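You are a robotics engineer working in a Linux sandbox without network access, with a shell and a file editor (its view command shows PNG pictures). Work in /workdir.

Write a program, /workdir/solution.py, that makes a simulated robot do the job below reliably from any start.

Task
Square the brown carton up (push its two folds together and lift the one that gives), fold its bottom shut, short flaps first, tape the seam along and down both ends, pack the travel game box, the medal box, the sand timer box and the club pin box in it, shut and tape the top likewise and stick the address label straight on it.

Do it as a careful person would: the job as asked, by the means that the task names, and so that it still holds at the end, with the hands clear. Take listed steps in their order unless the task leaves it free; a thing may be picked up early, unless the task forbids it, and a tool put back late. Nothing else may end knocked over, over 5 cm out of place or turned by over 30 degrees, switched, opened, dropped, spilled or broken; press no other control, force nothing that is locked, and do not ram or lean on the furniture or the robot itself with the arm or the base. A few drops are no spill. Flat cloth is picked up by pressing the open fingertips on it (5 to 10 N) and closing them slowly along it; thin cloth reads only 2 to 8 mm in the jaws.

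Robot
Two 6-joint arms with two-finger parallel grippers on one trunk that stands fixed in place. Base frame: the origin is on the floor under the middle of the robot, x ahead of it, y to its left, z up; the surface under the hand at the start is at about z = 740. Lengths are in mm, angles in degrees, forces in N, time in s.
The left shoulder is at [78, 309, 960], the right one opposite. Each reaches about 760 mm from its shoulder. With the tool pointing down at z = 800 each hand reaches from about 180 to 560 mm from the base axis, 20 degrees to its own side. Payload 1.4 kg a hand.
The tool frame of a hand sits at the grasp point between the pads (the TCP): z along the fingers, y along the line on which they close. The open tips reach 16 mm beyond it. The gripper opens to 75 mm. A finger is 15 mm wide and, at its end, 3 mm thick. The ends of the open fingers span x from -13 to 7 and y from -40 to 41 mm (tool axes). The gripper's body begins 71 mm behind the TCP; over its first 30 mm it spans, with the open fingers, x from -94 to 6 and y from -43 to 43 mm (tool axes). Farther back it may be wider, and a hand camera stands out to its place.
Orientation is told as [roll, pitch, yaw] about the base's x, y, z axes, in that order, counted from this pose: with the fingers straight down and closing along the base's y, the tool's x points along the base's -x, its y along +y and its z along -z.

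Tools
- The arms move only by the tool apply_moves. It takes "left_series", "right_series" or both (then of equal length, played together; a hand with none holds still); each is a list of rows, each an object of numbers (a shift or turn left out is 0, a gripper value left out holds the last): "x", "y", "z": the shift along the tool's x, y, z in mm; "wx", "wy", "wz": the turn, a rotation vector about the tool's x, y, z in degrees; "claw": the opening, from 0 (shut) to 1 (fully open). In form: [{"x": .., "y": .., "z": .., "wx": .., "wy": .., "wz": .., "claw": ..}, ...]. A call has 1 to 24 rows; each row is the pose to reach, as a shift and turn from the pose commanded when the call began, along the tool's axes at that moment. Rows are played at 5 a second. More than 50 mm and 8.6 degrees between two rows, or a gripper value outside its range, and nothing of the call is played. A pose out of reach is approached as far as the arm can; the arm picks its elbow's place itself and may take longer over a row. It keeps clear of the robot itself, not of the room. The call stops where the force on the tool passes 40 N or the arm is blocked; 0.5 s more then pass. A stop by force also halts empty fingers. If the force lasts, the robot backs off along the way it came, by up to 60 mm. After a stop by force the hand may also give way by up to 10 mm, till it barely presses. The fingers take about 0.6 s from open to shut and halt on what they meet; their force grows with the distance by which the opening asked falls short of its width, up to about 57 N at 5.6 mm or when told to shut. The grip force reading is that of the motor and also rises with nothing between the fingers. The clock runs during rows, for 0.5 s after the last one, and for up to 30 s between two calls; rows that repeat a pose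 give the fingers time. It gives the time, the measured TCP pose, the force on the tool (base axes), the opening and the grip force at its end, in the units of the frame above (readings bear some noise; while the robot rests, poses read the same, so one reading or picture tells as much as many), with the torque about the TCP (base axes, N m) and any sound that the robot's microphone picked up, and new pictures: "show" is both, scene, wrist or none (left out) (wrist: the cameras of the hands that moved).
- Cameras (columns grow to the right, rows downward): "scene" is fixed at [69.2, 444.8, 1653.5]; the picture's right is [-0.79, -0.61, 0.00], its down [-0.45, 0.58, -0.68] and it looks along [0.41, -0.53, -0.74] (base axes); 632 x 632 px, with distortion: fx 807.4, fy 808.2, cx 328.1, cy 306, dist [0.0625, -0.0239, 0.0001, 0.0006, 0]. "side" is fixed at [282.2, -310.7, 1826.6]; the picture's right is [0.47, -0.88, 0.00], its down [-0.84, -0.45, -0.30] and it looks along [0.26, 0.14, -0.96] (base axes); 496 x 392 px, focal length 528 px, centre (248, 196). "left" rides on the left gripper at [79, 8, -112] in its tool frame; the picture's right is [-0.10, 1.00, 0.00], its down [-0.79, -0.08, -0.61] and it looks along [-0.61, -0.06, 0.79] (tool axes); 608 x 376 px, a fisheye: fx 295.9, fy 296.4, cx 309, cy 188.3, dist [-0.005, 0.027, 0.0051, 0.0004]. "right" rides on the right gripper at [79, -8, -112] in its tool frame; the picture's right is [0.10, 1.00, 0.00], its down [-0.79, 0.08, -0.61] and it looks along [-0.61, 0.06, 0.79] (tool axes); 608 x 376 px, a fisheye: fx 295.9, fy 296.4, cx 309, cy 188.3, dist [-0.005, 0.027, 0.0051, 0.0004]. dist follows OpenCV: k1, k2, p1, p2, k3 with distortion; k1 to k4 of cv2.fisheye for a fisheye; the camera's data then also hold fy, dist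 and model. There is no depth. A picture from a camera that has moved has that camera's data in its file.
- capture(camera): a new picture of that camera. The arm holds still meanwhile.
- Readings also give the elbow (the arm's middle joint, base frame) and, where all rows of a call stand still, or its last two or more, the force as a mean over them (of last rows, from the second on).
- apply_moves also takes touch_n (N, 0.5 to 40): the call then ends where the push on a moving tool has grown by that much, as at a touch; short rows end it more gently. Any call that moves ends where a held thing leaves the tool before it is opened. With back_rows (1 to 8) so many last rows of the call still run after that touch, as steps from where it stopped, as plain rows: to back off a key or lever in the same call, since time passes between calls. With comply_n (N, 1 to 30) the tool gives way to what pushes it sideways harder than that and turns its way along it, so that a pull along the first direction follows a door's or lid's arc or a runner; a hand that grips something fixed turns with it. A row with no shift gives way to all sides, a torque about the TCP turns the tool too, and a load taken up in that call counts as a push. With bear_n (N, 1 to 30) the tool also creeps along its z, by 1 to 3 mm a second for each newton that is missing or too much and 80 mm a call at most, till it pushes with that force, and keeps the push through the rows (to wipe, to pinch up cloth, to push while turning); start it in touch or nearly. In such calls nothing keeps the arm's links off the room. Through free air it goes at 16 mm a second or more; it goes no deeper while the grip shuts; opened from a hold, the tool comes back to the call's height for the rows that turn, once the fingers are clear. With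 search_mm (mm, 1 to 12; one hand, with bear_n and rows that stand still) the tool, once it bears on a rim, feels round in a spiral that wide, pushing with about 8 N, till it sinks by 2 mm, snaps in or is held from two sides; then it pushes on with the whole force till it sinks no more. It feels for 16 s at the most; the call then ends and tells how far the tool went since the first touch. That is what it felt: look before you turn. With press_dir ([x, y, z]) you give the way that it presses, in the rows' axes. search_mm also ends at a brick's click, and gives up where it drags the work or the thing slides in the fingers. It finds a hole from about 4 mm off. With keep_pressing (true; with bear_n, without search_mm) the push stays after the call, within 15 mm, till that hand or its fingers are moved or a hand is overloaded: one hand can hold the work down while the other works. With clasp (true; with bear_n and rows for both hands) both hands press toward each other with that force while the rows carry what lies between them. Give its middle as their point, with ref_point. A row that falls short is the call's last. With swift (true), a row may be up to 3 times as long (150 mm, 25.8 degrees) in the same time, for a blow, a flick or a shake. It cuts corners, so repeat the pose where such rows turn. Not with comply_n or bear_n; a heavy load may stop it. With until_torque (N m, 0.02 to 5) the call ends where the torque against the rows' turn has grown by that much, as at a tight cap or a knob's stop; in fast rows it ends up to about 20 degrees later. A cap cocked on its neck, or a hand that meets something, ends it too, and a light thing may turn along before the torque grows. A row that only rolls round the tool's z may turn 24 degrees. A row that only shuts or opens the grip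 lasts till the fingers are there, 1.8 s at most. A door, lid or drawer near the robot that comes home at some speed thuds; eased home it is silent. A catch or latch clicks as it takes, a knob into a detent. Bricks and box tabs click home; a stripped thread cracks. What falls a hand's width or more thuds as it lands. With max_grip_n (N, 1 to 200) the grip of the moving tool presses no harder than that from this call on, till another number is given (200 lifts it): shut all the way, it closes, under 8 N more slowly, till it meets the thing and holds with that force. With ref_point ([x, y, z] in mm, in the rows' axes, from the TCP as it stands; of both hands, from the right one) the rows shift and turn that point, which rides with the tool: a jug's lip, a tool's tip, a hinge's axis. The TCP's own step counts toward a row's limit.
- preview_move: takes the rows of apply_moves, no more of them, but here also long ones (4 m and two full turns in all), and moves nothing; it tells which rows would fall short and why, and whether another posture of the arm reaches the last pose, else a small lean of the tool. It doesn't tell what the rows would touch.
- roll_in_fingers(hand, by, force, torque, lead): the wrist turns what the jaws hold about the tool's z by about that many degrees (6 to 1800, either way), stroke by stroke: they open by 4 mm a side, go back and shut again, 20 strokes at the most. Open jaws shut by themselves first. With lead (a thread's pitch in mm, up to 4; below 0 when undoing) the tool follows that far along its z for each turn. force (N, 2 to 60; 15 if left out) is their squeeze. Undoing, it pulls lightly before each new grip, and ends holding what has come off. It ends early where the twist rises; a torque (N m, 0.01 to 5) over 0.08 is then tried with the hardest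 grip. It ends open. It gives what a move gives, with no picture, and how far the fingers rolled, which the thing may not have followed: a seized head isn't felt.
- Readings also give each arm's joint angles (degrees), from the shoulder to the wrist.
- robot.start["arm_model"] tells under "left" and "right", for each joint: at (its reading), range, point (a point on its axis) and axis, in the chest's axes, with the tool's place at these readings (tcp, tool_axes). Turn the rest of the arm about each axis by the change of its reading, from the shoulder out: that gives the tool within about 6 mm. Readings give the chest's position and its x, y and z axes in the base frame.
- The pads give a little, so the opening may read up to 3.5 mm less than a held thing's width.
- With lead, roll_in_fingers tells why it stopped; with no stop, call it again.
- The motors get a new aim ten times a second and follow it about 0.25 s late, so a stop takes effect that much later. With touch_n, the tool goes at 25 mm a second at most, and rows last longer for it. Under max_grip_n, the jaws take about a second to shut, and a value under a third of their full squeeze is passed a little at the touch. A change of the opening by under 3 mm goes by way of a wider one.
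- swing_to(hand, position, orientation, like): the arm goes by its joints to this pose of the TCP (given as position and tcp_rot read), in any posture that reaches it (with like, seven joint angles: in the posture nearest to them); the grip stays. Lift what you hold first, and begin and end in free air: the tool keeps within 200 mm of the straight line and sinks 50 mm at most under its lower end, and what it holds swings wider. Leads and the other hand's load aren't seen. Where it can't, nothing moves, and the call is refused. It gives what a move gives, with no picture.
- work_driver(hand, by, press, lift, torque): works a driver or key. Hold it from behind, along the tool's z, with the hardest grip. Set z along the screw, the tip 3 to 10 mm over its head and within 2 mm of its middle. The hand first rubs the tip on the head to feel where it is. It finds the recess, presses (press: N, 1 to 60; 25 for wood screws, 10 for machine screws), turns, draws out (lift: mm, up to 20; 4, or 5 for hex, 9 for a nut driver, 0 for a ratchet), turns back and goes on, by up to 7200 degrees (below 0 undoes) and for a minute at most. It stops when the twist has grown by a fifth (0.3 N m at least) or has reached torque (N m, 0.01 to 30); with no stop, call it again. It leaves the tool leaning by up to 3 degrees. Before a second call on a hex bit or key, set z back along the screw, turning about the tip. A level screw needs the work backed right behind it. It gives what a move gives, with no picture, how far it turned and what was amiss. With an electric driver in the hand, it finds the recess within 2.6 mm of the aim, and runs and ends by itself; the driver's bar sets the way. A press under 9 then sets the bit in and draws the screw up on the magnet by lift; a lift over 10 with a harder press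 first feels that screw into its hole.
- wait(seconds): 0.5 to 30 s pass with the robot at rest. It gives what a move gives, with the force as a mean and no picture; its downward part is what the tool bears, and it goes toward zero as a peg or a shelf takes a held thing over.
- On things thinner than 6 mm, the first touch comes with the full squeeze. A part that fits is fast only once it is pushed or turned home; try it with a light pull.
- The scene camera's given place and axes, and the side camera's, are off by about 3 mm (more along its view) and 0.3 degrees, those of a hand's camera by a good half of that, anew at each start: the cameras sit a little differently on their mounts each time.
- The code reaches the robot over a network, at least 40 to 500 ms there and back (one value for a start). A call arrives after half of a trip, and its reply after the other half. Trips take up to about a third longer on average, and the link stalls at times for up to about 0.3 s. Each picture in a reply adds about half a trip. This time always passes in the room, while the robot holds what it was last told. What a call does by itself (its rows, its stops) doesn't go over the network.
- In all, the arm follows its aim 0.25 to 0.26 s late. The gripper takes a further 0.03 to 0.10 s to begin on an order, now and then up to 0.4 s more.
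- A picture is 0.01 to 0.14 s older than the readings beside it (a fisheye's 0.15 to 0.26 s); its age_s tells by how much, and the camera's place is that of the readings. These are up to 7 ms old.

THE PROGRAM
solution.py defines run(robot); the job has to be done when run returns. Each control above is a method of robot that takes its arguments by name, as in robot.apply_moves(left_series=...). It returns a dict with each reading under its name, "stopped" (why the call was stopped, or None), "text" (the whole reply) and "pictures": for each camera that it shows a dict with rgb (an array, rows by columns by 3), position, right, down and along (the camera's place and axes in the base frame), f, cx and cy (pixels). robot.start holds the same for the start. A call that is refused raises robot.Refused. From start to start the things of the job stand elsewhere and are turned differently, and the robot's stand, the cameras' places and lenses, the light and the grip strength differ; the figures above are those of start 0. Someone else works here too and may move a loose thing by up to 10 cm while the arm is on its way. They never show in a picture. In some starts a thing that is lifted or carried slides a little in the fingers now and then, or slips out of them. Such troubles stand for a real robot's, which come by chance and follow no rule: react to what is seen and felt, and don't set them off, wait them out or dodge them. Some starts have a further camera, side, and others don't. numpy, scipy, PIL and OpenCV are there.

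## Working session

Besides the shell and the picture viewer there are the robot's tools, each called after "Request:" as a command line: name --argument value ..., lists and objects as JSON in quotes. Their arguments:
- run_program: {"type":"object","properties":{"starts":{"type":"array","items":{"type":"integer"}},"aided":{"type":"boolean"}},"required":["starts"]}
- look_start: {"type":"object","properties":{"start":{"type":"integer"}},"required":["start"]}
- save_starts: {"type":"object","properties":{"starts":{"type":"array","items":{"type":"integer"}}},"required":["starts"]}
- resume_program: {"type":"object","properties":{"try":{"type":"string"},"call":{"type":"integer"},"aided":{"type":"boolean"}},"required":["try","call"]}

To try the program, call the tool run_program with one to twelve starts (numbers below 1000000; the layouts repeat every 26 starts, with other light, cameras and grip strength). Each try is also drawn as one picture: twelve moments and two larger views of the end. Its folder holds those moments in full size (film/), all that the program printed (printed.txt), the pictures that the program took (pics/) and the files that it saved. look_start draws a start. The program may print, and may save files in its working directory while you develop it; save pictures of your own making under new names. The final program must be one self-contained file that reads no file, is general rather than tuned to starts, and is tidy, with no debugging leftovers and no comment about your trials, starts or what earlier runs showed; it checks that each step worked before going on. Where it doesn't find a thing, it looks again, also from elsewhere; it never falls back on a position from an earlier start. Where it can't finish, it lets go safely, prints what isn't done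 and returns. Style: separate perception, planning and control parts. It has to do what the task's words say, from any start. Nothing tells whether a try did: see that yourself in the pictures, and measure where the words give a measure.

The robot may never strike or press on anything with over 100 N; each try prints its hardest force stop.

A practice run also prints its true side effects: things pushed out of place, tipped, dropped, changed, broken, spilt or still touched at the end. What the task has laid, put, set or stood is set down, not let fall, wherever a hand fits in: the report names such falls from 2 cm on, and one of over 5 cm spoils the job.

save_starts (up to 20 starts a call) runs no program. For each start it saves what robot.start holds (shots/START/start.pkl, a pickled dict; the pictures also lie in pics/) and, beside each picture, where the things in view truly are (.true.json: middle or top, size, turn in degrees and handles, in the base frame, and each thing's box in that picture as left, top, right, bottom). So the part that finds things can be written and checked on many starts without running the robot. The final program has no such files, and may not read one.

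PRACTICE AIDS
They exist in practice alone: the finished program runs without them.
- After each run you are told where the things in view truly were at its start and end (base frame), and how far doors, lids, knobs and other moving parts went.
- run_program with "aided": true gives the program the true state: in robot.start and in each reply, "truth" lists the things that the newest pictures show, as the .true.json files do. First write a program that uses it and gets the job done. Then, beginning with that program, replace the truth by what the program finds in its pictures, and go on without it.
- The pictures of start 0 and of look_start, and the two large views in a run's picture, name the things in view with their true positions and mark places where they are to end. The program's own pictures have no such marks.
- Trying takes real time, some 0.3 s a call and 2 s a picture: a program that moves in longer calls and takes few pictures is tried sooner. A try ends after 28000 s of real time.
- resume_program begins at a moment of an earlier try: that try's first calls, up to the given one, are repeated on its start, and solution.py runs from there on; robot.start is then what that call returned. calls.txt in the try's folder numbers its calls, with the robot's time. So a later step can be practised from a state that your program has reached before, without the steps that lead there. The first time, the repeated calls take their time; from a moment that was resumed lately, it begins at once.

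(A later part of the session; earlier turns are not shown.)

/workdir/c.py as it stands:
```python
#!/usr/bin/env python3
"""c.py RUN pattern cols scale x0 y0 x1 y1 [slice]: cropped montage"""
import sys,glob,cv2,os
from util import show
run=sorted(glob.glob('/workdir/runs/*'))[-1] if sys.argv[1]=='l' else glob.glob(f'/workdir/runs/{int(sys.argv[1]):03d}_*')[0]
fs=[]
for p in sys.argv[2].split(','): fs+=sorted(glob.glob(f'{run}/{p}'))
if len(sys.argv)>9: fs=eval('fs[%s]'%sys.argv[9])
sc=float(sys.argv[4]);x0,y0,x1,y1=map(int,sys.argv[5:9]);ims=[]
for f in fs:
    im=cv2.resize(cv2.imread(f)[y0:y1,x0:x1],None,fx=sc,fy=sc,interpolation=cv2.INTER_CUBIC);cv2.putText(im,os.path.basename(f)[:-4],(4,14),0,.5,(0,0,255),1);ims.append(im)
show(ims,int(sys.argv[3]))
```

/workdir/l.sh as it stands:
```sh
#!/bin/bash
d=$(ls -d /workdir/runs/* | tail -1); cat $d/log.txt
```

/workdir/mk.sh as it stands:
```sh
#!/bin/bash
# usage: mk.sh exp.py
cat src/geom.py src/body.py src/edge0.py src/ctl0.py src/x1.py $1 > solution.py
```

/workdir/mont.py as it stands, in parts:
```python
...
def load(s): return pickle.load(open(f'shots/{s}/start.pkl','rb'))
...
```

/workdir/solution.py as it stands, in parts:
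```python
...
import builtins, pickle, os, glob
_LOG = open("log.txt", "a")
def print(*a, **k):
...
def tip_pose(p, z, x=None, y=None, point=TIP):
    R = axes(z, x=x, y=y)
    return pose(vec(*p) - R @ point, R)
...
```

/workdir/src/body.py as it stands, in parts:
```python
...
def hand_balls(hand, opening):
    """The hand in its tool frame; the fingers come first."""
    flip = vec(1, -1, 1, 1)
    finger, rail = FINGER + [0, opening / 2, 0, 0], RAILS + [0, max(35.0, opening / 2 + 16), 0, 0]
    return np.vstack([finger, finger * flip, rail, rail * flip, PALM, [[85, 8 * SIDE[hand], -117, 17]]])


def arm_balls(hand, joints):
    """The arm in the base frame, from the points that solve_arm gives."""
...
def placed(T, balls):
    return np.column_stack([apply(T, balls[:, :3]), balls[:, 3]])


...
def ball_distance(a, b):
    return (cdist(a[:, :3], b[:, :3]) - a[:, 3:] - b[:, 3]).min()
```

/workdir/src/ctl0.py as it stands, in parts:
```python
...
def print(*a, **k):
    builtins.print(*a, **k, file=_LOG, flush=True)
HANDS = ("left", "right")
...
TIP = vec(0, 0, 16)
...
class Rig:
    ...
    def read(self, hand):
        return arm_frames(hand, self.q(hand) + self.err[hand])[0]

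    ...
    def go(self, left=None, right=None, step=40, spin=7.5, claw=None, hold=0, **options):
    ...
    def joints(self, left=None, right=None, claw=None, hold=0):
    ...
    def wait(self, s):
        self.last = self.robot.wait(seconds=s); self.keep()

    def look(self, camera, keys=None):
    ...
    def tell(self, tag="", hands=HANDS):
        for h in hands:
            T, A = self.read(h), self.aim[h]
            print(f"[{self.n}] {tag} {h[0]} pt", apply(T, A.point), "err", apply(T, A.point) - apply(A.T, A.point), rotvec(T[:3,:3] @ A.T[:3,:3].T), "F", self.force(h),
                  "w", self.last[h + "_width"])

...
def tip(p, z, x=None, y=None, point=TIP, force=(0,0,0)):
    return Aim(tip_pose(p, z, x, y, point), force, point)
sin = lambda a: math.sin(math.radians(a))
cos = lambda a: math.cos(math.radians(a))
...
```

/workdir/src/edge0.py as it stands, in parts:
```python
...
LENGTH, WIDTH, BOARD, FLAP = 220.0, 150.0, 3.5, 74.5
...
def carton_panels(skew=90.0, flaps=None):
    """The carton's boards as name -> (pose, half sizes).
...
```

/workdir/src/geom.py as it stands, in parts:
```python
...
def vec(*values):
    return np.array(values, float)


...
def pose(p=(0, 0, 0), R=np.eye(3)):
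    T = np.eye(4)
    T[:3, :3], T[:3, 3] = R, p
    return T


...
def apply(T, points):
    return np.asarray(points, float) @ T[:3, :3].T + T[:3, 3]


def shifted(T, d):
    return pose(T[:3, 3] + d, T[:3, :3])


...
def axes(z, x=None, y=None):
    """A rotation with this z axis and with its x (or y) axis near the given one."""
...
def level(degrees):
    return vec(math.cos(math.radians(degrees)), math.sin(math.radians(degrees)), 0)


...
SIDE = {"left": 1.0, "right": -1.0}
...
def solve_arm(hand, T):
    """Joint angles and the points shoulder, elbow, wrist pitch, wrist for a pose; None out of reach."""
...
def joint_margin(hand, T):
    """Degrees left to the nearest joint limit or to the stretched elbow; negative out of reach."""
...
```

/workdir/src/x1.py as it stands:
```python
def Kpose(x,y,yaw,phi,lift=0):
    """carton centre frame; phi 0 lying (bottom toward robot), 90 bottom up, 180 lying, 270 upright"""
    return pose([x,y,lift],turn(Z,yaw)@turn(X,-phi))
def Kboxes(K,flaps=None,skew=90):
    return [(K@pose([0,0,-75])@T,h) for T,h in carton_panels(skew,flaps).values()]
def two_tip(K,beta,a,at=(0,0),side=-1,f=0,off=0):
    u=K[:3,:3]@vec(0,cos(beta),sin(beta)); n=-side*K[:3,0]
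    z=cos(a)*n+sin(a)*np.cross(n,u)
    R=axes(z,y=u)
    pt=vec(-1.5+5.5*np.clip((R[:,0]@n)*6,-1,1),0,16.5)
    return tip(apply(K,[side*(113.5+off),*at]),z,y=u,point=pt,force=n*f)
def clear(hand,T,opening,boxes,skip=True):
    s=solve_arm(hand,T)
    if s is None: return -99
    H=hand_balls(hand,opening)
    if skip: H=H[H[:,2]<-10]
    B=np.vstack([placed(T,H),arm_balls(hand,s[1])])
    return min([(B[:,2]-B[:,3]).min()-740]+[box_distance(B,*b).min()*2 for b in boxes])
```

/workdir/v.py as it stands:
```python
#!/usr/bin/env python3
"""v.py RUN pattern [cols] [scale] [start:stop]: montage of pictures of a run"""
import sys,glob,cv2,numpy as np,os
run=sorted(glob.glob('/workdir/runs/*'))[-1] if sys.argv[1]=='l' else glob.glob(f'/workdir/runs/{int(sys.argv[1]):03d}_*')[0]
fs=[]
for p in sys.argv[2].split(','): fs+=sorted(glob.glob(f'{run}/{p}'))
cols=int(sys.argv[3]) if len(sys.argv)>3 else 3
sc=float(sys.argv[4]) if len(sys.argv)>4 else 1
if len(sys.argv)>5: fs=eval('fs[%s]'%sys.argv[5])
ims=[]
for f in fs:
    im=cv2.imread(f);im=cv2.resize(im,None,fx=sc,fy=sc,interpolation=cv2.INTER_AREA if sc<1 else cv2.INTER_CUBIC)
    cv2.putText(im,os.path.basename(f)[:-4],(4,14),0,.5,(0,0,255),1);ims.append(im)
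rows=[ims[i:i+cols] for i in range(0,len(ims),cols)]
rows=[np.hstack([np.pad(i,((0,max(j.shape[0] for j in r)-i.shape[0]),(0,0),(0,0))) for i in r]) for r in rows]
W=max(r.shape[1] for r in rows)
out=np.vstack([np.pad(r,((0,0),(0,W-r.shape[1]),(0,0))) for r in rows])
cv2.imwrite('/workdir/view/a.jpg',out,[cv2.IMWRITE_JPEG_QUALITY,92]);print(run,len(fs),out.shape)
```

Request:
resume_program --try "021_start19" --call 44 --aided true

```text
start 19: the program ran to its end; ended at 101 s after 15 calls; force stops 0; side effects: none; picture: runs/022_start19/film.png
truly, at the start (base frame, mm): brown carton middle [385.0, -185.0, 742.0], turned -90.0 degrees; travel game box middle [277.0, 9.0, 757.0], turned -129.0 degrees; brown carton inside top [340.0, -185.0, 818.0], turned -90.0 degrees; medal box middle [562.0, -93.0, 753.0], turned -63.0 degrees; sand timer box middle [274.0, 145.0, 757.0], turned 165.0 degrees; club pin box middle [452.0, 147.0, 752.0], turned -104.0 degrees; address label middle [526.0, 70.0, 815.0], turned -90.0 degrees; brown carton left bottom flap middle [300.0, -150.0, 748.0], turned to 0.0 degrees (shut 90.0, open 0.0); brown carton front bottom flap middle [296.0, -185.0, 742.0], turned to 0.0 degrees (shut 90.0, open 0.0); brown carton left wall middle [385.0, -150.0, 748.0], turned to 2.0 degrees (shut 90.0, open 0.0); label feeder middle [561.0, 70.0, 777.0], turned -90.0 degrees; brown carton left top flap middle [470.0, -150.0, 748.0], turned to 0.0 degrees (shut 90.0, open 0.0); brown carton back bottom flap middle [296.0, -335.0, 751.0], turned to 0.0 degrees (shut 90.0, open 0.0); brown carton front top flap middle [474.0, -185.0, 742.0], turned to 0.0 degrees (shut 90.0, open 0.0); brown carton back wall middle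 [385.0, -335.0, 751.0], turned to 178.0 degrees (shut 90.0, open 0.0); brown carton right bottom flap middle [300.0, -370.0, 744.0], turned to -0.0 degrees (shut 90.0, open 0.0)
truly, at the end (base frame, mm): brown carton middle [311.0, -149.0, 866.0], turned -90.0 degrees; travel game box middle [277.0, 9.0, 757.0], turned -129.0 degrees; brown carton inside top [387.0, -149.0, 911.0], turned -90.0 degrees; medal box middle [562.0, -93.0, 753.0], turned -63.0 degrees; sand timer box middle [274.0, 145.0, 757.0], turned 165.0 degrees; club pin box middle [452.0, 147.0, 752.0], turned -104.0 degrees; address label middle [526.0, 70.0, 815.0], turned -90.0 degrees; brown carton right wall middle [388.0, -261.0, 866.0], turned to 89.4 degrees (shut 90.0, open 0.0); brown carton left wall middle [387.0, -38.0, 866.0], turned to 89.4 degrees (shut 90.0, open 0.0); brown carton right bottom flap middle [388.0, -261.0, 951.0], turned to -0.0 degrees (shut 90.0, open 0.0); brown carton left bottom flap middle [387.0, -38.0, 951.0], turned to 0.0 degrees (shut 90.0, open 0.0); brown carton left top flap middle [387.0, -38.0, 782.0], turned to 0.0 degrees (shut 90.0, open 0.0); brown carton right top flap middle [388.0, -261.0, 782.0], turned to -0.0 degrees (shut 90.0, open 0.0); brown carton back wall middle [464.0, -149.0, 866.0], turned to 90.6 degrees (shut 90.0, open 0.0); brown carton front bottom flap middle [311.0, -149.0, 955.0], turned to 0.0 degrees (shut 90.0, open 0.0); brown carton front top flap middle [311.0, -149.0, 778.0], turned to 0.1 degrees (shut 90.0, open 0.0)
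truly, parts that move: brown carton left bottom flap turns from 90 (shut) to 0 (open) degrees: 0 at the start, 0 to 0 on the way, 0 at the end; brown carton front bottom flap turns from 90 (shut) to 0 (open) degrees: 0 at the start, 0 to 0.1 on the way, 0 at the end; brown carton left wall turns from 90 (shut) to 0 (open) degrees: 2 at the start, 2 to 135 on the way, 89.4 at the end; brown carton left top flap turns from 90 (shut) to 0 (open) degrees: 0 at the start, 0 to 0 on the way, 0 at the end; brown carton back bottom flap turns from 90 (shut) to 0 (open) degrees: 0 at the start, 0 to 0 on the way, 0 at the end; brown carton front top flap turns from 90 (shut) to 0 (open) degrees: 0 at the start, 0 to 0.1 on the way, 0.1 at the end; brown carton back wall turns from 90 (shut) to 0 (open) degrees: 178 at the start, 45 to 178 on the way, 90.6 at the end; brown carton right bottom flap turns from 90 (shut) to 0 (open) degrees: -0 at the start, -0 to -0 on the way, -0 at the end
```

```bash
cd /workdir; ./l.sh; ./v.py l 'pics/*side.png,pics/*scene.png' 4 0.7
```

```text
[46] pre l pt [ 383.1 -106.3  820.8] err [-0.5  1.3  2.3] [ 0.1 -0.1 -0.3] F [ 2.2 -3.4 -1.7] w 59.5
[46] pre r pt [ 389.9 -387.7  820.6] err [ 1.5 -3.2  2.1] [-0.7 -0.2 -0.1] F [ 1.   1.4 -1. ] w 0.0
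[48] clasp l pt [ 383.6 -132.9  822.9] err [-0.4 -0.4  4.4] [-0.6 -0.6 -0.4] F [ 2.1 -8.2 -1.8] w 59.5
[48] clasp r pt [ 388.  -362.5  818.2] err [-0.  -3.  -0.3] [-0.4 -0.2 -0.3] F [ 0.5  6.1 -0.5] w 0.0
  [49] T: c@[387, -244, 742] yaw -89 tilt 0 z[740, 743]; back bottom=0.0; back top=0.0; back wall=90.8; front bottom=0.0; left bottom=0.0; left top=0.0; left wall=89.2; right bottom=-0.0; right top=-0.0; right wall=89.2
[50] lift l pt [382.3 -35.6 891.2] err [-3.7  0.9 -8.8] [1.1 1.5 0.2] F [-1.4 -3.1  2.1] w 59.5
[50] lift r pt [ 386.4 -264.6  900.1] err [ 0.4 -1.1  0.1] [0.3 0.2 0.3] F [ 1.3  5.8 -0.7] w 0.0
  [51] T: c@[381, -145, 817] yaw -89 tilt 4 z[806, 827]; back bottom=0.0; back top=0.0; back wall=96.4; left bottom=0.0; left top=0.0; left wall=83.6; right bottom=-0.0; right top=-0.0; right wall=83.6
[52] turn l pt [386.  -35.4 899.3] err [-0.   1.1 -0.7] [ 0.5 -0.7  0.2] F [-0.5 -5.1  0.5] w 59.5
[52] turn r pt [ 386.8 -266.2  899. ] err [ 0.8 -2.7 -1. ] [-0.3  0.3  0. ] F [ 1.3  6.3 -0.4] w 0.0
  [53] T: c@[310, -146, 898] yaw -91 tilt 90 z[842, 955]; back bottom=0.0; back wall=91.8; front bottom=0.0; left bottom=0.0; left top=0.0; left wall=88.2; right bottom=-0.0; right top=-0.0; right wall=88.2
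  [54] T: c@[310, -146, 898] yaw -91 tilt 90 z[842, 955]; back bottom=0.0; back wall=91.8; front bottom=0.0; left bottom=0.0; left top=0.0; left wall=88.2; right bottom=-0.0; right top=-0.0; right wall=88.2
[55] down l pt [385.7 -36.  864.7] err [-0.3  0.5  1.7] [ 0.1 -0.3 -0. ] F [-0.1 -5.6  0.1] w 59.5
[55] down r pt [ 387.5 -266.8  864.7] err [ 1.5 -3.3  1.7] [-0.7 -0.2 -0.1] F [ 2.2  7.6 -1.5] w 0.0
  [56] T: c@[311, -149, 869] yaw -90 tilt 90 z[816, 922]; back bottom=0.0; back wall=90.7; front bottom=0.0; left bottom=0.0; left top=0.0; left wall=89.3; right bottom=-0.0; right top=-0.0; right wall=89.3
  [58] T: c@[311, -149, 866] yaw -90 tilt 90 z[816, 917]; back wall=90.6; front bottom=0.0; front top=0.1; left bottom=0.0; left top=0.0; left wall=89.4; right bottom=-0.0; right top=-0.0; right wall=89.4
  [59] T: c@[311, -149, 866] yaw -90 tilt 90 z[816, 917]; back wall=90.6; front bottom=0.0; front top=0.1; left bottom=0.0; left top=0.0; left wall=89.4; right bottom=-0.0; right top=-0.0; right wall=89.4
[{'name': 'brown carton', 'centre': [311.0, -149.0, 866.0], 'size': [220.0, 101.0, 4.0], 'yaw': -90.0, 'tilt': 90, 'foot_top_z': [816.0, 917.0]}, {'name': 'brown carton inside', 'top': [387.0, -149.0, 911.0], 'size': [208.0, 138.0], 'yaw': -90.0}, {'name': 'brown carton right wall', 'centre': [388.0, -261.0, 866.0], 'moves': 'turns', 'axis': [0.0, 0.0, 1.0], 'pivot': [313.0, -259.0, 866.0], 'now': 89.4, 'shut_open': [90.0, 0.0]}, {'name': 'brown carton left wall', 'centre': [387.0, -38.0, 866.0], 'moves': 'turns', 'axis': [0.0, 0.0, 1.0], 'pivot': [462.0, -39.0, 866.0], 'now': 89.4, 'shut_open': [90.0, 0.0]}, {'name': 'brown carton right bottom flap', 'centre': [388.0, -261.0, 951.0], 'handles': [[364.0, -261.0, 981.0]], 'moves': 'turns', 'axis': [-1.0, 0.0, 0.0], 'pivot':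 [388.0, -261.0, 913.0], 'now': -0.0, 'shut_open': [90.0, 0.0]}, {'name': 'brown carton left bottom flap', 'centre': [387.0, -38.0, 951.0], 'handles': [[411.0, -38.0, 981.0]], 'moves': 'turns', 'axis': [1.0, 0.0, 0.0], 'pivot': [387.0, -38.0, 913.0], 'now': 0.0, 'shut_open': [90.0, 0.0]}, {'name': 'brown carton left top flap', 'centre': [387.0, -38.0, 782.0], 'handles': [[387.0, -38.0, 752.0]], 'moves': 'turns', 'axis': [-1.0, 0.0, 0.0], 'pivot': [387.0, -38.0, 820.0], 'now': 0.0, 'shut_open': [90.0, 0.0]}, {'name': 'brown carton right top flap', 'centre': [388.0, -261.0, 782.0], 'handles': [[388.0, -261.0, 752.0]], 'moves': 'turns', 'axis': [1.0, 0.0, 0.0], 'pivot': [388.0, -261.0, 820.0], 'now': -0.0, 'shut_open': [90.0, 0.0]}, {'name': 'brown carton back wall', 'centre': [464.0, -149.0, 866.0], 'moves': 'turns', 'axis': [0.0, 0.0, 1.0], 'pivot': [463.0, -259.0, 866.0], 'now': 90.6, 'shut_open': [90.0, 0.0]}, {'name': 'brown carton front bottom flap', 'centre': [311.0, -149.0, 955.0], 'handles': [[310.0, -114.0, 985.0]], 'moves': 'turns', 'axis': [-0.01, 1.0, 0.0], 'pivot': [311.0, -149.0, 917.0], 'now': 0.0, 'shut_open': [90.0, 0.0]}, {'name': 'brown carton front top flap', 'centre': [311.0, -149.0, 778.0], 'handles': [[311.0, -149.0, 748.0]], 'moves': 'turns', 'axis': [0.01, -1.0, 0.0], 'pivot': [311.0, -149.0, 816.0], 'now': 0.1, 'shut_open': [90.0, 0.0]}]
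/workdir/runs/022_start19 8 (716, 1578, 3)
```

View /workdir/view/a.jpg

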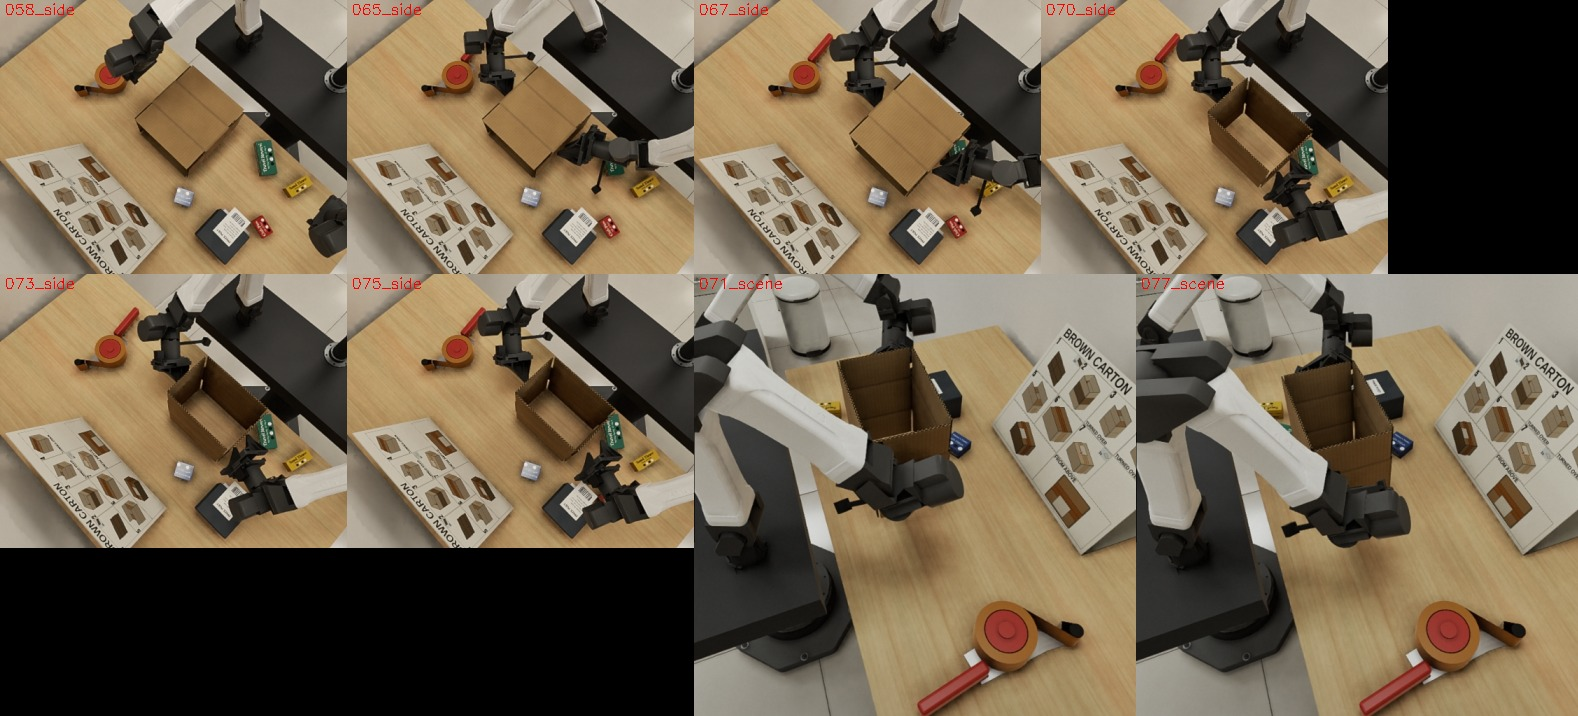

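```bash
cd /workdir
cat >> src/x1.py <<'E'
def all_rots(max_tilt=70):
    out=[]
    for t in range(0,max_tilt+1,10):
        for az in range(0,360,20 if t>10 else 45 if t else 360):
            z=level(az)*sin(t)-Z*cos(t)
            for r in range(0,360,15): out.append(axes(z,x=level(r)))
    return out
def best_rot(hand,path,opening=0,top=1,ok=lambda R:True):
    res=[];best=-99
    for R in all_rots():
        if not ok(R): continue
        s=99
        for p,boxes in path:
            T=pose(p-R@TIP,R); s=min(s,joint_margin(hand,T))
            if s<best-5 or s<5: s=-99;break
            s=min(s,clear(hand,T,opening,boxes))
        if s>-99: res.append((s,R)); best=max(best,s)
    res.sort(key=lambda r:-r[0])
    return res[:top]
def flap_pt(K,wall,end,ang,r,along=0,off=0):
    T,h=dict(zip(carton_panels().keys(),Kboxes(K,{(wall,end):ang})))[wall,end]
    return apply(T,[along,end*(r-FLAP/2),-BOARD/2-off]),T[:3,2]
E
cat > t12.py <<'E'
from util import *
exec(open('src/x1.py').read())
K=Kpose(387.5,-149,-90,90,866)
for hand in HANDS:
    path=[(flap_pt(K,hand,-1,a,50)[0],Kboxes(K,{(hand,-1):a})) for a in (0,45,90,135)]
    print([p for p,b in path])
    for s,R in best_rot(hand,path,top=4): print(hand,round(s,1),R[:,2].round(2).tolist(),R[:,0].round(2).tolist())
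E
python3 t12.py
```

```text
[array([387.5, -35.5, 963. ]), array([387.5, -71.9, 950.8]), array([387.5, -89. , 916.5]), array([387.5, -76.8, 880.1])]
left 9.2 [0.06, -0.34, -0.94] [0.02, 0.94, -0.34]
left 8.9 [0.06, -0.34, -0.94] [-0.25, 0.91, -0.34]
left 8.2 [0.17, -0.3, -0.94] [-0.47, 0.81, -0.34]
left 6.0 [0.26, -0.22, -0.94] [-0.44, 0.84, -0.32]
[array([ 387.5, -262.5,  963. ]), array([ 387.5, -226.1,  950.8]), array([ 387.5, -209. ,  916.5]), array([ 387.5, -221.2,  880.1])]
right 9.4 [0.0, 0.0, -1.0] [-0.0, -1.0, 0.0]
right 9.2 [0.06, 0.34, -0.94] [0.02, -0.94, -0.34]
right 9.1 [-0.0, -0.17, -0.98] [0.0, 0.98, -0.17]
right 8.9 [0.06, 0.34, -0.94] [-0.25, -0.91, -0.34]
```

```bash
cd /workdir; cat > t12.py <<'E'
from util import *
exec(open('src/x1.py').read())
K=Kpose(387.5,-149,-90,90,866)
for hand in HANDS:
  for dx in (-40,-25,-10):
    path=[(flap_pt(K,hand,-1,a,55)[0]+dx*X,Kboxes(K)[1:3]+Kboxes(K)[7:9]+Kboxes(K,{(hand,-1):a})[3:4]+Kboxes(K,{(hand,-1):a})[9:10]+[(pose([387,-149-SIDE[hand]*200,1000]),vec(300,200,300))]) for a in (0,45,90,135)]
    for s,R in best_rot(hand,path,top=2): print(hand,dx,round(s,1),R[:,2].round(2).tolist(),R[:,0].round(2).tolist())
E
python3 t12.py
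```

```text
left -40 15.8 [0.06, -0.34, -0.94] [-0.97, 0.21, -0.14]
left -40 13.8 [0.06, -0.34, -0.94] [-1.0, -0.02, -0.06]
left -25 15.3 [-0.09, -0.49, -0.87] [-0.05, 0.87, -0.49]
left -25 11.2 [0.06, -0.34, -0.94] [-0.97, 0.21, -0.14]
left -10 15.3 [-0.09, -0.49, -0.87] [-0.05, 0.87, -0.49]
left -10 15.3 [0.09, -0.49, -0.87] [0.05, 0.87, -0.49]
right -40 18.4 [0.12, 0.12, -0.98] [-0.99, 0.02, -0.12]
right -40 14.7 [0.06, 0.34, -0.94] [-0.97, -0.21, -0.14]
right -25 18.0 [0.12, 0.12, -0.98] [-0.96, 0.27, -0.09]
right -25 16.3 [0.12, 0.12, -0.98] [-0.99, 0.02, -0.12]
right -10 15.3 [0.09, 0.49, -0.87] [0.05, -0.87, -0.49]
right -10 10.3 [0.09, 0.49, -0.87] [-0.25, -0.83, -0.5]
```

```bash
cd /workdir; cat > exp/e13.py <<'E'
def run(robot):
    g = Rig(robot, state=(22,59))
    KEY=["bottom flap"]
    K=Kpose(387.5,-149,-90,90,866)
    def F(h,a,r=55,off=0,f=0,tilt=30):
        p,n=flap_pt(K,h,-1,a,r,off=off)
        return tip(p,vec(0.05,-SIDE[h]*sin(tilt),-cos(tilt)),x=[0,SIDE[h],0],point=vec(-7+11*np.clip((a-30)/60,0,1),0,17),force=n*f)
    g.go(**{h:shifted(g.aim[h].T,[0,SIDE[h]*60,60]) for h in HANDS})
    g.joints(**{h:F(h,0,off=70).T for h in HANDS},claw={"left":0,"right":0})
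    g.go(**{h:F(h,0,off=10,tilt=50) for h in HANDS},hold=1); g.tell("pre"); g.look("side",KEY)
    a0=0
    for top in (45,90,120,150):
        T=lambda a:max(30,50-a/2)
        g.go(**{h:[F(h,a,tilt=T(a)) for a in range(a0,top+1,5)] for h in HANDS},step=10,hold=1); g.tell(f"top {top}"); g.look("side",KEY)
        a0=max(0,top-70)
        g.go(**{h:[F(h,a,tilt=T(a)) for a in range(top,a0-1,-10)]+[F(h,a0,off=10,tilt=T(a0))] for h in HANDS},step=10,hold=1); g.tell(f"back"); g.look("side",KEY)
    g.wait(10); g.look("side",KEY); g.look("scene",KEY)
E
./mk.sh exp/e13.py
```

```text
(no output)
```

Request:
resume_program --try "022_start19" --call 59 --aided true

```text
start 19: the program ran to its end; ended at 155 s after 23 calls; force stops 0; side effects: prize carton left bottom is still touched; prize carton right bottom is still touched; picture: runs/023_start19/film.png
truly, at the start (base frame, mm): brown carton middle [385.0, -185.0, 742.0], turned -90.0 degrees; travel game box middle [277.0, 9.0, 757.0], turned -129.0 degrees; brown carton inside top [340.0, -185.0, 818.0], turned -90.0 degrees; medal box middle [562.0, -93.0, 753.0], turned -63.0 degrees; sand timer box middle [274.0, 145.0, 757.0], turned 165.0 degrees; club pin box middle [452.0, 147.0, 752.0], turned -104.0 degrees; address label middle [526.0, 70.0, 815.0], turned -90.0 degrees; brown carton left bottom flap middle [300.0, -150.0, 748.0], turned to 0.0 degrees (shut 90.0, open 0.0); brown carton front bottom flap middle [296.0, -185.0, 742.0], turned to 0.0 degrees (shut 90.0, open 0.0); brown carton left wall middle [385.0, -150.0, 748.0], turned to 2.0 degrees (shut 90.0, open 0.0); label feeder middle [561.0, 70.0, 777.0], turned -90.0 degrees; brown carton left top flap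 middle [470.0, -150.0, 748.0], turned to 0.0 degrees (shut 90.0, open 0.0); brown carton back bottom flap middle [296.0, -335.0, 751.0], turned to 0.0 degrees (shut 90.0, open 0.0); brown carton front top flap middle [474.0, -185.0, 742.0], turned to 0.0 degrees (shut 90.0, open 0.0); brown carton back wall middle [385.0, -335.0, 751.0], turned to 178.0 degrees (shut 90.0, open 0.0); brown carton right bottom flap middle [300.0, -370.0, 744.0], turned to -0.0 degrees (shut 90.0, open 0.0)
truly, at the end (base frame, mm): brown carton middle [311.0, -150.0, 866.0], turned -90.0 degrees; travel game box middle [277.0, 9.0, 757.0], turned -129.0 degrees; brown carton inside top [388.0, -149.0, 911.0], turned -90.0 degrees; medal box middle [562.0, -93.0, 753.0], turned -63.0 degrees; sand timer box middle [274.0, 145.0, 757.0], turned 165.0 degrees; club pin box middle [452.0, 147.0, 752.0], turned -104.0 degrees; address label middle [526.0, 70.0, 815.0], turned -90.0 degrees; brown carton left bottom flap middle [387.0, -75.0, 926.0], turned to 70.5 degrees (shut 90.0, open 0.0); brown carton right bottom flap middle [390.0, -227.0, 925.0], turned to 72.7 degrees (shut 90.0, open 0.0); brown carton back bottom flap middle [465.0, -153.0, 955.0], turned to 0.0 degrees (shut 90.0, open 0.0); brown carton left wall middle [388.0, -39.0, 866.0], turned to 88.4 degrees (shut 90.0, open 0.0); brown carton front bottom flap middle [311.0, -150.0, 955.0], turned to 0.0 degrees (shut 90.0, open 0.0); brown carton right wall middle [389.0, -263.0, 866.0], turned to 88.4 degrees (shut 90.0, open 0.0); brown carton back wall middle [465.0, -153.0, 866.0], turned to 91.6 degrees (shut 90.0, open 0.0); brown carton left top flap middle [388.0, -39.0, 782.0], turned to 0.0 degrees (shut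 90.0, open 0.0); brown carton right top flap middle [389.0, -263.0, 782.0], turned to -0.0 degrees (shut 90.0, open 0.0)
truly, parts that move: brown carton left bottom flap turns from 90 (shut) to 0 (open) degrees: 0 at the start, 0 to 126.6 on the way, 70.5 at the end; brown carton front bottom flap turns from 90 (shut) to 0 (open) degrees: 0 at the start, 0 to 0 on the way, 0 at the end; brown carton left wall turns from 90 (shut) to 0 (open) degrees: 2 at the start, 2 to 89.5 on the way, 88.4 at the end; brown carton left top flap turns from 90 (shut) to 0 (open) degrees: 0 at the start, 0 to 0 on the way, 0 at the end; brown carton back bottom flap turns from 90 (shut) to 0 (open) degrees: 0 at the start, 0 to 0 on the way, 0 at the end; brown carton front top flap turns from 90 (shut) to 0 (open) degrees: 0 at the start, 0 to 0.1 on the way, 0.1 at the end; brown carton back wall turns from 90 (shut) to 0 (open) degrees: 178 at the start, 90.5 to 178 on the way, 91.6 at the end; brown carton right bottom flap turns from 90 (shut) to 0 (open) degrees: -0 at the start, -0 to 131.1 on the way, 72.7 at the end
```

```bash
cd /workdir; ./l.sh; ./c.py l 'pics/*side.png' 5 1 170 40 440 330
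```

```text
[62] pre l pt [389.3 -24.3 964.7] err [ 1.8  1.2 -3.3] [0.5 0.1 0.2] F [-0.3  0.3  0.8] w 0.0
[62] pre r pt [ 387.9 -276.   969.1] err [ 0.4 -3.5  1.1] [-0.3  0.  -0.4] F [ 0.4  1.5 -1.4] w 0.0
  [63] T: c@[311, -149, 866] yaw -90 tilt 90 z[816, 917]; back bottom=0.0; front bottom=0.0; left bottom=0.0; right bottom=-0.0
[64] top 45 l pt [387.1 -58.6 961.7] err [-0.4 16.8  7.3] [2.  0.2 1.5] F [ 0.7 -4.  -3.7] w 0.0
[64] top 45 r pt [ 389.9 -237.5  957.9] err [  2.4 -14.9   3.6] [-2.7 -0.7 -1.3] F [ 0.6  3.7 -3.4] w 0.0
  [65] T: c@[312, -149, 866] yaw -90 tilt 90 z[816, 917]; back bottom=0.0; front bottom=0.0; left bottom=26.3; right bottom=29.4
[66] back l pt [386.6 -25.5 965.2] err [-0.9 -0.  -2.8] [0.5 0.3 0.1] F [-0.2  0.4  0.8] w 0.0
[66] back r pt [ 386.3 -272.6  968. ] err [-1.2 -0.1  0. ] [-0.5  0.  -0.2] F [-0.1  0.3  0.2] w 0.0
  [67] T: c@[312, -149, 866] yaw -90 tilt 90 z[816, 917]; back bottom=0.0; front bottom=0.0; left bottom=11.0; right bottom=12.5
[68] top 90 l pt [388.4 -81.1 929.6] err [ 0.9 12.9 13.1] [ 1.1 -0.3  1.2] F [ 1.  -4.  -4.9] w 0.0
[68] top 90 r pt [ 390.9 -217.7  924.9] err [  3.4 -13.7   8.4] [-2.3 -1.3 -1.4] F [ 0.9  3.9 -5.7] w 0.0
  [69] T: c@[313, -149, 866] yaw -90 tilt 90 z[816, 917]; back bottom=0.0; front bottom=0.0; left bottom=69.1; right bottom=75.8
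[70] back l pt [388.2 -47.4 966.9] err [ 0.7 -2.3 -2.4] [0.5 0.1 0.2] F [-0.4  0.5  1.1] w 0.0
[70] back r pt [ 387.7 -252.7  969. ] err [ 0.2  0.2 -0.3] [-0.6 -0.1  0.2] F [-0.1  0.2  0.4] w 0.0
  [71] T: c@[312, -149, 866] yaw -90 tilt 90 z[816, 917]; back bottom=0.0; front bottom=0.0; left bottom=35.3; right bottom=39.0
[72] top 120 l pt [392.9 -93.2 901.3] err [ 5.4 -4.8 12.7] [-1.4 -1.4  0.2] F [ 0.2 -1.  -2.8] w 0.0
[72] top 120 r pt [ 394.4 -207.3  899.2] err [ 6.9  2.3 10.7] [ 0.7 -1.9  0.1] F [ 0.5  0.9 -4.8] w 0.0
  [73] T: c@[313, -150, 866] yaw -90 tilt 90 z[816, 917]; back bottom=0.0; front bottom=0.0; left bottom=104.6; right bottom=106.6
[74] back l pt [388.3 -74.6 955.1] err [ 0.8 -2.2 -3.6] [0.  0.  0.4] F [-0.4  0.8  1.2] w 0.0
[74] back r pt [ 387.1 -225.   956.3] err [-0.4  0.5 -2.3] [0.  0.5 0. ] F [-0.1 -0.4  1.2] w 0.0
  [75] T: c@[311, -150, 866] yaw -90 tilt 90 z[816, 917]; back bottom=0.0; front bottom=0.0; left bottom=56.0; right bottom=57.3
[76] top 150 l pt [391.6 -87.2 879.4] err [  4.1 -17.7  12.2] [-3.4 -1.7 -0.7] F [-0.1  1.9 -1.1] w 0.0
[76] top 150 r pt [ 393.8 -219.   876. ] err [6.3 9.5 8.9] [ 2.1 -1.6  0.7] F [ 0.2 -1.  -3.1] w 0.0
  [77] T: c@[312, -150, 866] yaw -90 tilt 90 z[816, 917]; back bottom=0.0; front bottom=0.0; left bottom=126.6; right bottom=131.1
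[78] back l pt [386.4 -92.1 933.9] err [-1.1 -1.3 -2. ] [-0.4  0.2 -0.1] F [-0.1  0.9  0.6] w 0.0
[78] back r pt [ 386.  -203.4  933.6] err [-1.5  3.8 -2.2] [0.9 0.6 0.2] F [-0.  -1.4  1.4] w 0.0
  [79] T: c@[311, -150, 866] yaw -90 tilt 90 z[816, 917]; back bottom=0.0; front bottom=0.0; left bottom=70.9; right bottom=73.3
  [81] T: c@[311, -150, 866] yaw -90 tilt 90 z[816, 917]; back bottom=0.0; front bottom=0.0; left bottom=70.5; right bottom=72.8
  [82] T: c@[311, -150, 866] yaw -90 tilt 90 z[816, 917]; back bottom=0.0; front bottom=0.0; left bottom=70.5; right bottom=72.8
```

View /workdir/view/a.jpg

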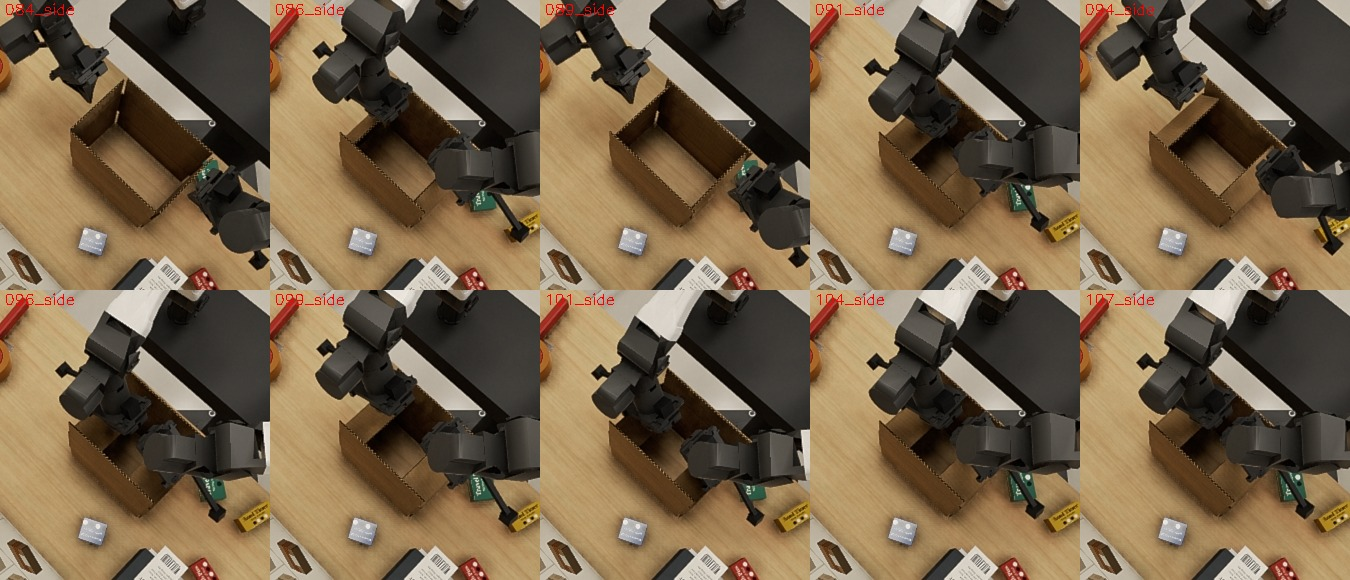

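```bash
cd /workdir
cat > t13.py <<'E'
from util import *
exec(open('src/x1.py').read())
K=Kpose(388,-151,-90,90,866)
res={};paths={}
for hand,w in (("left","front"),("right","back")):
    path=[(flap_pt(K,w,-1,a,55)[0],[b for i,b in enumerate(Kboxes(K,{("front",-1):a,("back",-1):a,("left",-1):90,("right",-1):90})) if i%3!=2]) for a in (0,30,60,95)]
    paths[hand]=path
    res[hand]=best_rot(hand,path,top=60)
    print(len(res[hand]),res[hand][0][0])
out=[]
for sl,Rl in res['left']:
  for sr,Rr in res['right']:
    d=99
    for k in (0,3):
        B={}
        for h,R in (('left',Rl),('right',Rr)):
            T=pose(paths[h][k][0]-R@TIP,R);B[h]=np.vstack([placed(T,hand_balls(h,0)),arm_balls(h,solve_arm(h,T)[1])])
        d=min(d,ball_distance(B['left'],B['right']))
    out.append((min(sl,sr,d*0.7),sl,sr,d,Rl,Rr))
out.sort(key=lambda o:-o[0])
for o in out[:6]: print(np.round(o[:4],1),[(R[:,2].round(2).tolist(),R[:,0].round(2).tolist()) for R in o[4:]])
E
python3 t13.py
```

```text
60 22.759165776387736
60 18.776139322120503
[14.  14.  14.7 22.8] [([0.59, -0.49, -0.64], [0.58, 0.81, -0.09]), ([0.17, 0.0, -0.98], [-0.25, 0.97, -0.04])]
[ 8.7 14.  17.1 12.5] [([0.59, -0.49, -0.64], [0.58, 0.81, -0.09]), ([0.34, 0.0, -0.94], [-0.23, 0.97, -0.08])]
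[ 8.3  8.3 17.1 13.1] [([0.59, -0.49, -0.64], [0.67, 0.74, 0.04]), ([0.34, 0.0, -0.94], [-0.23, 0.97, -0.08])]
[ 8.3  8.3 14.7 20.5] [([0.59, -0.49, -0.64], [0.67, 0.74, 0.04]), ([0.17, 0.0, -0.98], [-0.25, 0.97, -0.04])]
[ 6.1 10.5 17.4  8.7] [([0.49, -0.41, -0.77], [0.78, 0.61, 0.17]), ([0.34, 0.0, -0.94], [-0.8, -0.52, -0.29])]
[ 5.7  8.3 17.4  8.2] [([0.59, -0.49, -0.64], [0.67, 0.74, 0.04]), ([0.34, 0.0, -0.94], [-0.8, -0.52, -0.29])]
```

```bash
cd /workdir; sed -i 's/flap_pt(K,w,-1,a,55)\[0\],/flap_pt(K,w,-1,a,58)[0]+SIDE[hand]*35*Y,/; s/top=60/top=100/' t13.py; python3 t13.py
```

```text
100 26.03303302913474
77 24.360183837543776
[20.3 23.2 20.3 32.9] [([0.49, -0.41, -0.77], [0.56, 0.83, -0.09]), ([0.32, 0.12, -0.94], [-0.91, -0.23, -0.34])]
[20.3 21.  20.3 29. ] [([0.38, -0.32, -0.87], [0.81, 0.56, 0.15]), ([0.32, 0.12, -0.94], [-0.91, -0.23, -0.34])]
[19.8 22.9 19.8 29.9] [([0.47, -0.17, -0.87], [-0.85, -0.36, -0.39]), ([0.32, 0.12, -0.94], [-0.82, 0.54, -0.21])]
[19.3 23.2 19.3 28.6] [([0.49, -0.41, -0.77], [0.56, 0.83, -0.09]), ([0.32, 0.12, -0.94], [-0.8, -0.49, -0.34])]
[19.2 25.7 19.2 31.4] [([0.6, -0.22, -0.77], [-0.8, -0.17, -0.58]), ([0.32, 0.12, -0.94], [-0.91, 0.3, -0.27])]
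[19.2 22.9 19.2 29.4] [([0.47, -0.17, -0.87], [-0.85, -0.36, -0.39]), ([0.32, 0.12, -0.94], [-0.91, 0.3, -0.27])]
```

```bash
cd /workdir; cat > exp/e14.py <<'E'
def run(robot):
    g = Rig(robot, state=(23,82))
    KEY=["bottom flap"]
    K=Kpose(388,-151,-90,90,866)
    O={"left":([0.47,-0.17,-0.87],[-0.85,-0.36,-0.39]),"right":([0.25,0.12,-0.94],[-0.82,0.54,-0.21])}
    def F(h,a,r=58,off=0,f=3.5):
        p,n=flap_pt(K,"front" if h=="left" else "back",-1,a,r,off=off)
        return tip(p+SIDE[h]*35*Y,O[h][0],x=O[h][1],point=vec(-1,0,17),force=(n-SIDE[h]*0.35*Y*cos(a))*f)
    g.go(**{h:shifted(g.aim[h].T,[0,SIDE[h]*60,30]) for h in HANDS}); g.look("side",KEY)
    g.go(**{h:shifted(g.aim[h].T,[0,SIDE[h]*10,50]) for h in HANDS})
    g.joints(**{h:shifted(F(h,0,off=22).T,40*Z) for h in HANDS})
    g.go(**{h:F(h,0,off=15,f=0) for h in HANDS},hold=1); g.tell("pre"); g.look("side",KEY)
    a0=0
    for top in (20,45,70,95,115):
        g.go(**{h:[F(h,a) for a in range(a0,top+1,5)] for h in HANDS},step=10,hold=1); g.tell(f"top {top}"); g.look("side",KEY)
        a0=top
    g.go(**{h:[F(h,a,f=0) for a in range(top,29,-10)]+[F(h,30,off=20,f=0)] for h in HANDS},step=10,hold=1); g.tell(f"back"); g.look("side",KEY)
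    g.go(**{h:shifted(g.aim[h].T,[0,SIDE[h]*100,30]) for h in HANDS}); g.look("side",KEY); g.look("scene",KEY)
E
./mk.sh exp/e14.py
```

```text
(no output)
```

Request:
resume_program --try "023_start19" --call 82 --aided true

```text
start 19: the program crashed; ended at 157 s after 2 calls; force stops 0; side effects: none; picture: runs/024_start19/film.png
truly, at the start (base frame, mm): brown carton middle [385.0, -185.0, 742.0], turned -90.0 degrees; travel game box middle [277.0, 9.0, 757.0], turned -129.0 degrees; brown carton inside top [340.0, -185.0, 818.0], turned -90.0 degrees; medal box middle [562.0, -93.0, 753.0], turned -63.0 degrees; sand timer box middle [274.0, 145.0, 757.0], turned 165.0 degrees; club pin box middle [452.0, 147.0, 752.0], turned -104.0 degrees; address label middle [526.0, 70.0, 815.0], turned -90.0 degrees; brown carton left bottom flap middle [300.0, -150.0, 748.0], turned to 0.0 degrees (shut 90.0, open 0.0); brown carton front bottom flap middle [296.0, -185.0, 742.0], turned to 0.0 degrees (shut 90.0, open 0.0); brown carton left wall middle [385.0, -150.0, 748.0], turned to 2.0 degrees (shut 90.0, open 0.0); label feeder middle [561.0, 70.0, 777.0], turned -90.0 degrees; brown carton left top flap middle [470.0, -150.0, 748.0], turned to 0.0 degrees (shut 90.0, open 0.0); brown carton back bottom flap middle [296.0, -335.0, 751.0], turned to 0.0 degrees (shut 90.0, open 0.0); brown carton front top flap middle [474.0, -185.0, 742.0], turned to 0.0 degrees (shut 90.0, open 0.0); brown carton back wall middle [385.0, -335.0, 751.0], turned to 178.0 degrees (shut 90.0, open 0.0); brown carton right bottom flap middle [300.0, -370.0, 744.0], turned to -0.0 degrees (shut 90.0, open 0.0)
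truly, at the end (base frame, mm): brown carton middle [311.0, -150.0, 866.0], turned -90.0 degrees; travel game box middle [277.0, 9.0, 757.0], turned -129.0 degrees; brown carton inside top [388.0, -149.0, 911.0], turned -90.0 degrees; medal box middle [562.0, -93.0, 753.0], turned -63.0 degrees; sand timer box middle [274.0, 145.0, 757.0], turned 165.0 degrees; club pin box middle [452.0, 147.0, 752.0], turned -104.0 degrees; address label middle [526.0, 70.0, 815.0], turned -90.0 degrees; brown carton left bottom flap middle [387.0, -75.0, 927.0], turned to 68.4 degrees (shut 90.0, open 0.0); brown carton right bottom flap middle [390.0, -227.0, 926.0], turned to 70.9 degrees (shut 90.0, open 0.0); brown carton left wall middle [388.0, -39.0, 866.0], turned to 88.4 degrees (shut 90.0, open 0.0); brown carton right wall middle [389.0, -263.0, 866.0], turned to 88.4 degrees (shut 90.0, open 0.0); brown carton back bottom flap middle [465.0, -153.0, 955.0], turned to 0.0 degrees (shut 90.0, open 0.0); brown carton front bottom flap middle [311.0, -150.0, 955.0], turned to 0.0 degrees (shut 90.0, open 0.0); brown carton back wall middle [465.0, -153.0, 866.0], turned to 91.6 degrees (shut 90.0, open 0.0); brown carton left top flap middle [388.0, -39.0, 782.0], turned to 0.0 degrees (shut 90.0, open 0.0); brown carton right top flap middle [389.0, -263.0, 782.0], turned to -0.0 degrees (shut 90.0, open 0.0)
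truly, parts that move: brown carton left bottom flap turns from 90 (shut) to 0 (open) degrees: 0 at the start, 0 to 126.6 on the way, 68.4 at the end; brown carton front bottom flap turns from 90 (shut) to 0 (open) degrees: 0 at the start, 0 to 0 on the way, 0 at the end; brown carton left wall turns from 90 (shut) to 0 (open) degrees: 2 at the start, 2 to 89.4 on the way, 88.4 at the end; brown carton left top flap turns from 90 (shut) to 0 (open) degrees: 0 at the start, 0 to 0 on the way, 0 at the end; brown carton back bottom flap turns from 90 (shut) to 0 (open) degrees: 0 at the start, 0 to 0 on the way, 0 at the end; brown carton front top flap turns from 90 (shut) to 0 (open) degrees: 0 at the start, 0 to 0.1 on the way, 0.1 at the end; brown carton back wall turns from 90 (shut) to 0 (open) degrees: 178 at the start, 90.6 to 178 on the way, 91.6 at the end; brown carton right bottom flap turns from 90 (shut) to 0 (open) degrees: -0 at the start, -0 to 131.1 on the way, 70.9 at the end
Traceback (most recent call last):
  File "solution.py", line 588, in run
    g.go(**{h:shifted(g.aim[h].T,[0,SIDE[h]*10,50]) for h in HANDS})
    ~~~~^^^^^^^^^^^^^^^^^^^^^^^^^^^^^^^^^^^^^^^^^^^^^^^^^^^^^^^^^^^^
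  File "solution.py", line 458, in go
    gaps = np.array([gap(self.command(h, at[h]), self.command(h, to[h])) for h in goals] + [gap(at[h].T, to[h].T) for h in goals])
                                                 ~~~~~~~~~~~~^^^^^^^^^^
  File "solution.py", line 410, in command
    if np.any(q < JOINT_RANGE[:,0]+.5) or np.any(q > JOINT_RANGE[:,1]-.5) or q[2] < 16: raise RuntimeError(f"limit {hand} {T[:3,3]} {rot_to_rpy(T)} {q}")
                                                                                        ^^^^^^^^^^^^^^^^^^^^^^^^^^^^^^^^^^^^^^^^^^^^^^^^^^^^^^^^^^^^^^^^^
RuntimeError: limit right [ 386.6 -283.8 1031.6] [ -3.8 -29.9  91.9] [ -5.6  11.1  80.7  87.6  59.3 -91.7]
```

```bash
cd /workdir; ./l.sh; ./c.py l 'pics/*side.png' 5 1 170 40 440 330
```

```text
  [84] T: c@[311, -150, 866] yaw -90 tilt 90 z[816, 917]; back bottom=0.0; front bottom=0.0; left bottom=68.4; right bottom=70.9
```

View /workdir/view/a.jpg

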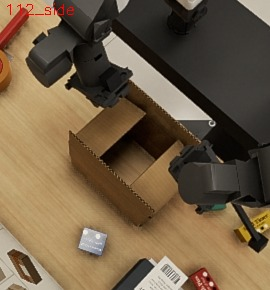

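```bash
cd /workdir; cat > dry.py <<'E'
import os,sys,runpy,tempfile
import numpy as np
os.chdir(tempfile.mkdtemp())
ns={}
src=open('/workdir/solution.py').read().replace('_LOG = open("log.txt", "a")','_LOG = open("/dev/null","w")')
exec(compile(src,'/workdir/solution.py','exec'),ns)
class Mock:
    def __init__(s):
        import pickle; s.start=pickle.load(open('/workdir/shots/19/start.pkl','rb')); s.rows=0
    def reply(s): return dict(s.start,stopped=None,text='time')
    def apply_moves(s,**k):
        for h in ('left_series','right_series'):
            p=np.zeros(6)
            for r in k.get(h,[]):
                q=np.array([r[a] for a in ('x','y','z','wx','wy','wz')]); assert np.linalg.norm((q-p)[:3])<50,(h,q-p); p=q
        return s.reply()
    def wait(s,**k): return s.reply()
    def capture(s,camera): return s.reply()
ns['run'](Mock()); print('dry ok')
E
python3 - <<'E'
s=open('/workdir/exp/e14.py').read()
s=s.replace('''    g.go(**{h:shifted(g.aim[h].T,[0,SIDE[h]*10,50]) for h in HANDS})
''','''    g.joints(left=tip_pose([330,-10,1010],O["left"][0],x=O["left"][1]),right=tip_pose([450,-290,1010],O["right"][0],x=O["right"][1]))
''')
open('/workdir/exp/e14.py','w').write(s)
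E
echo 'python3 dry.py 2>&1 | tail -3' >> mk.sh; ./mk.sh exp/e14.py
```

```text
dry ok
```

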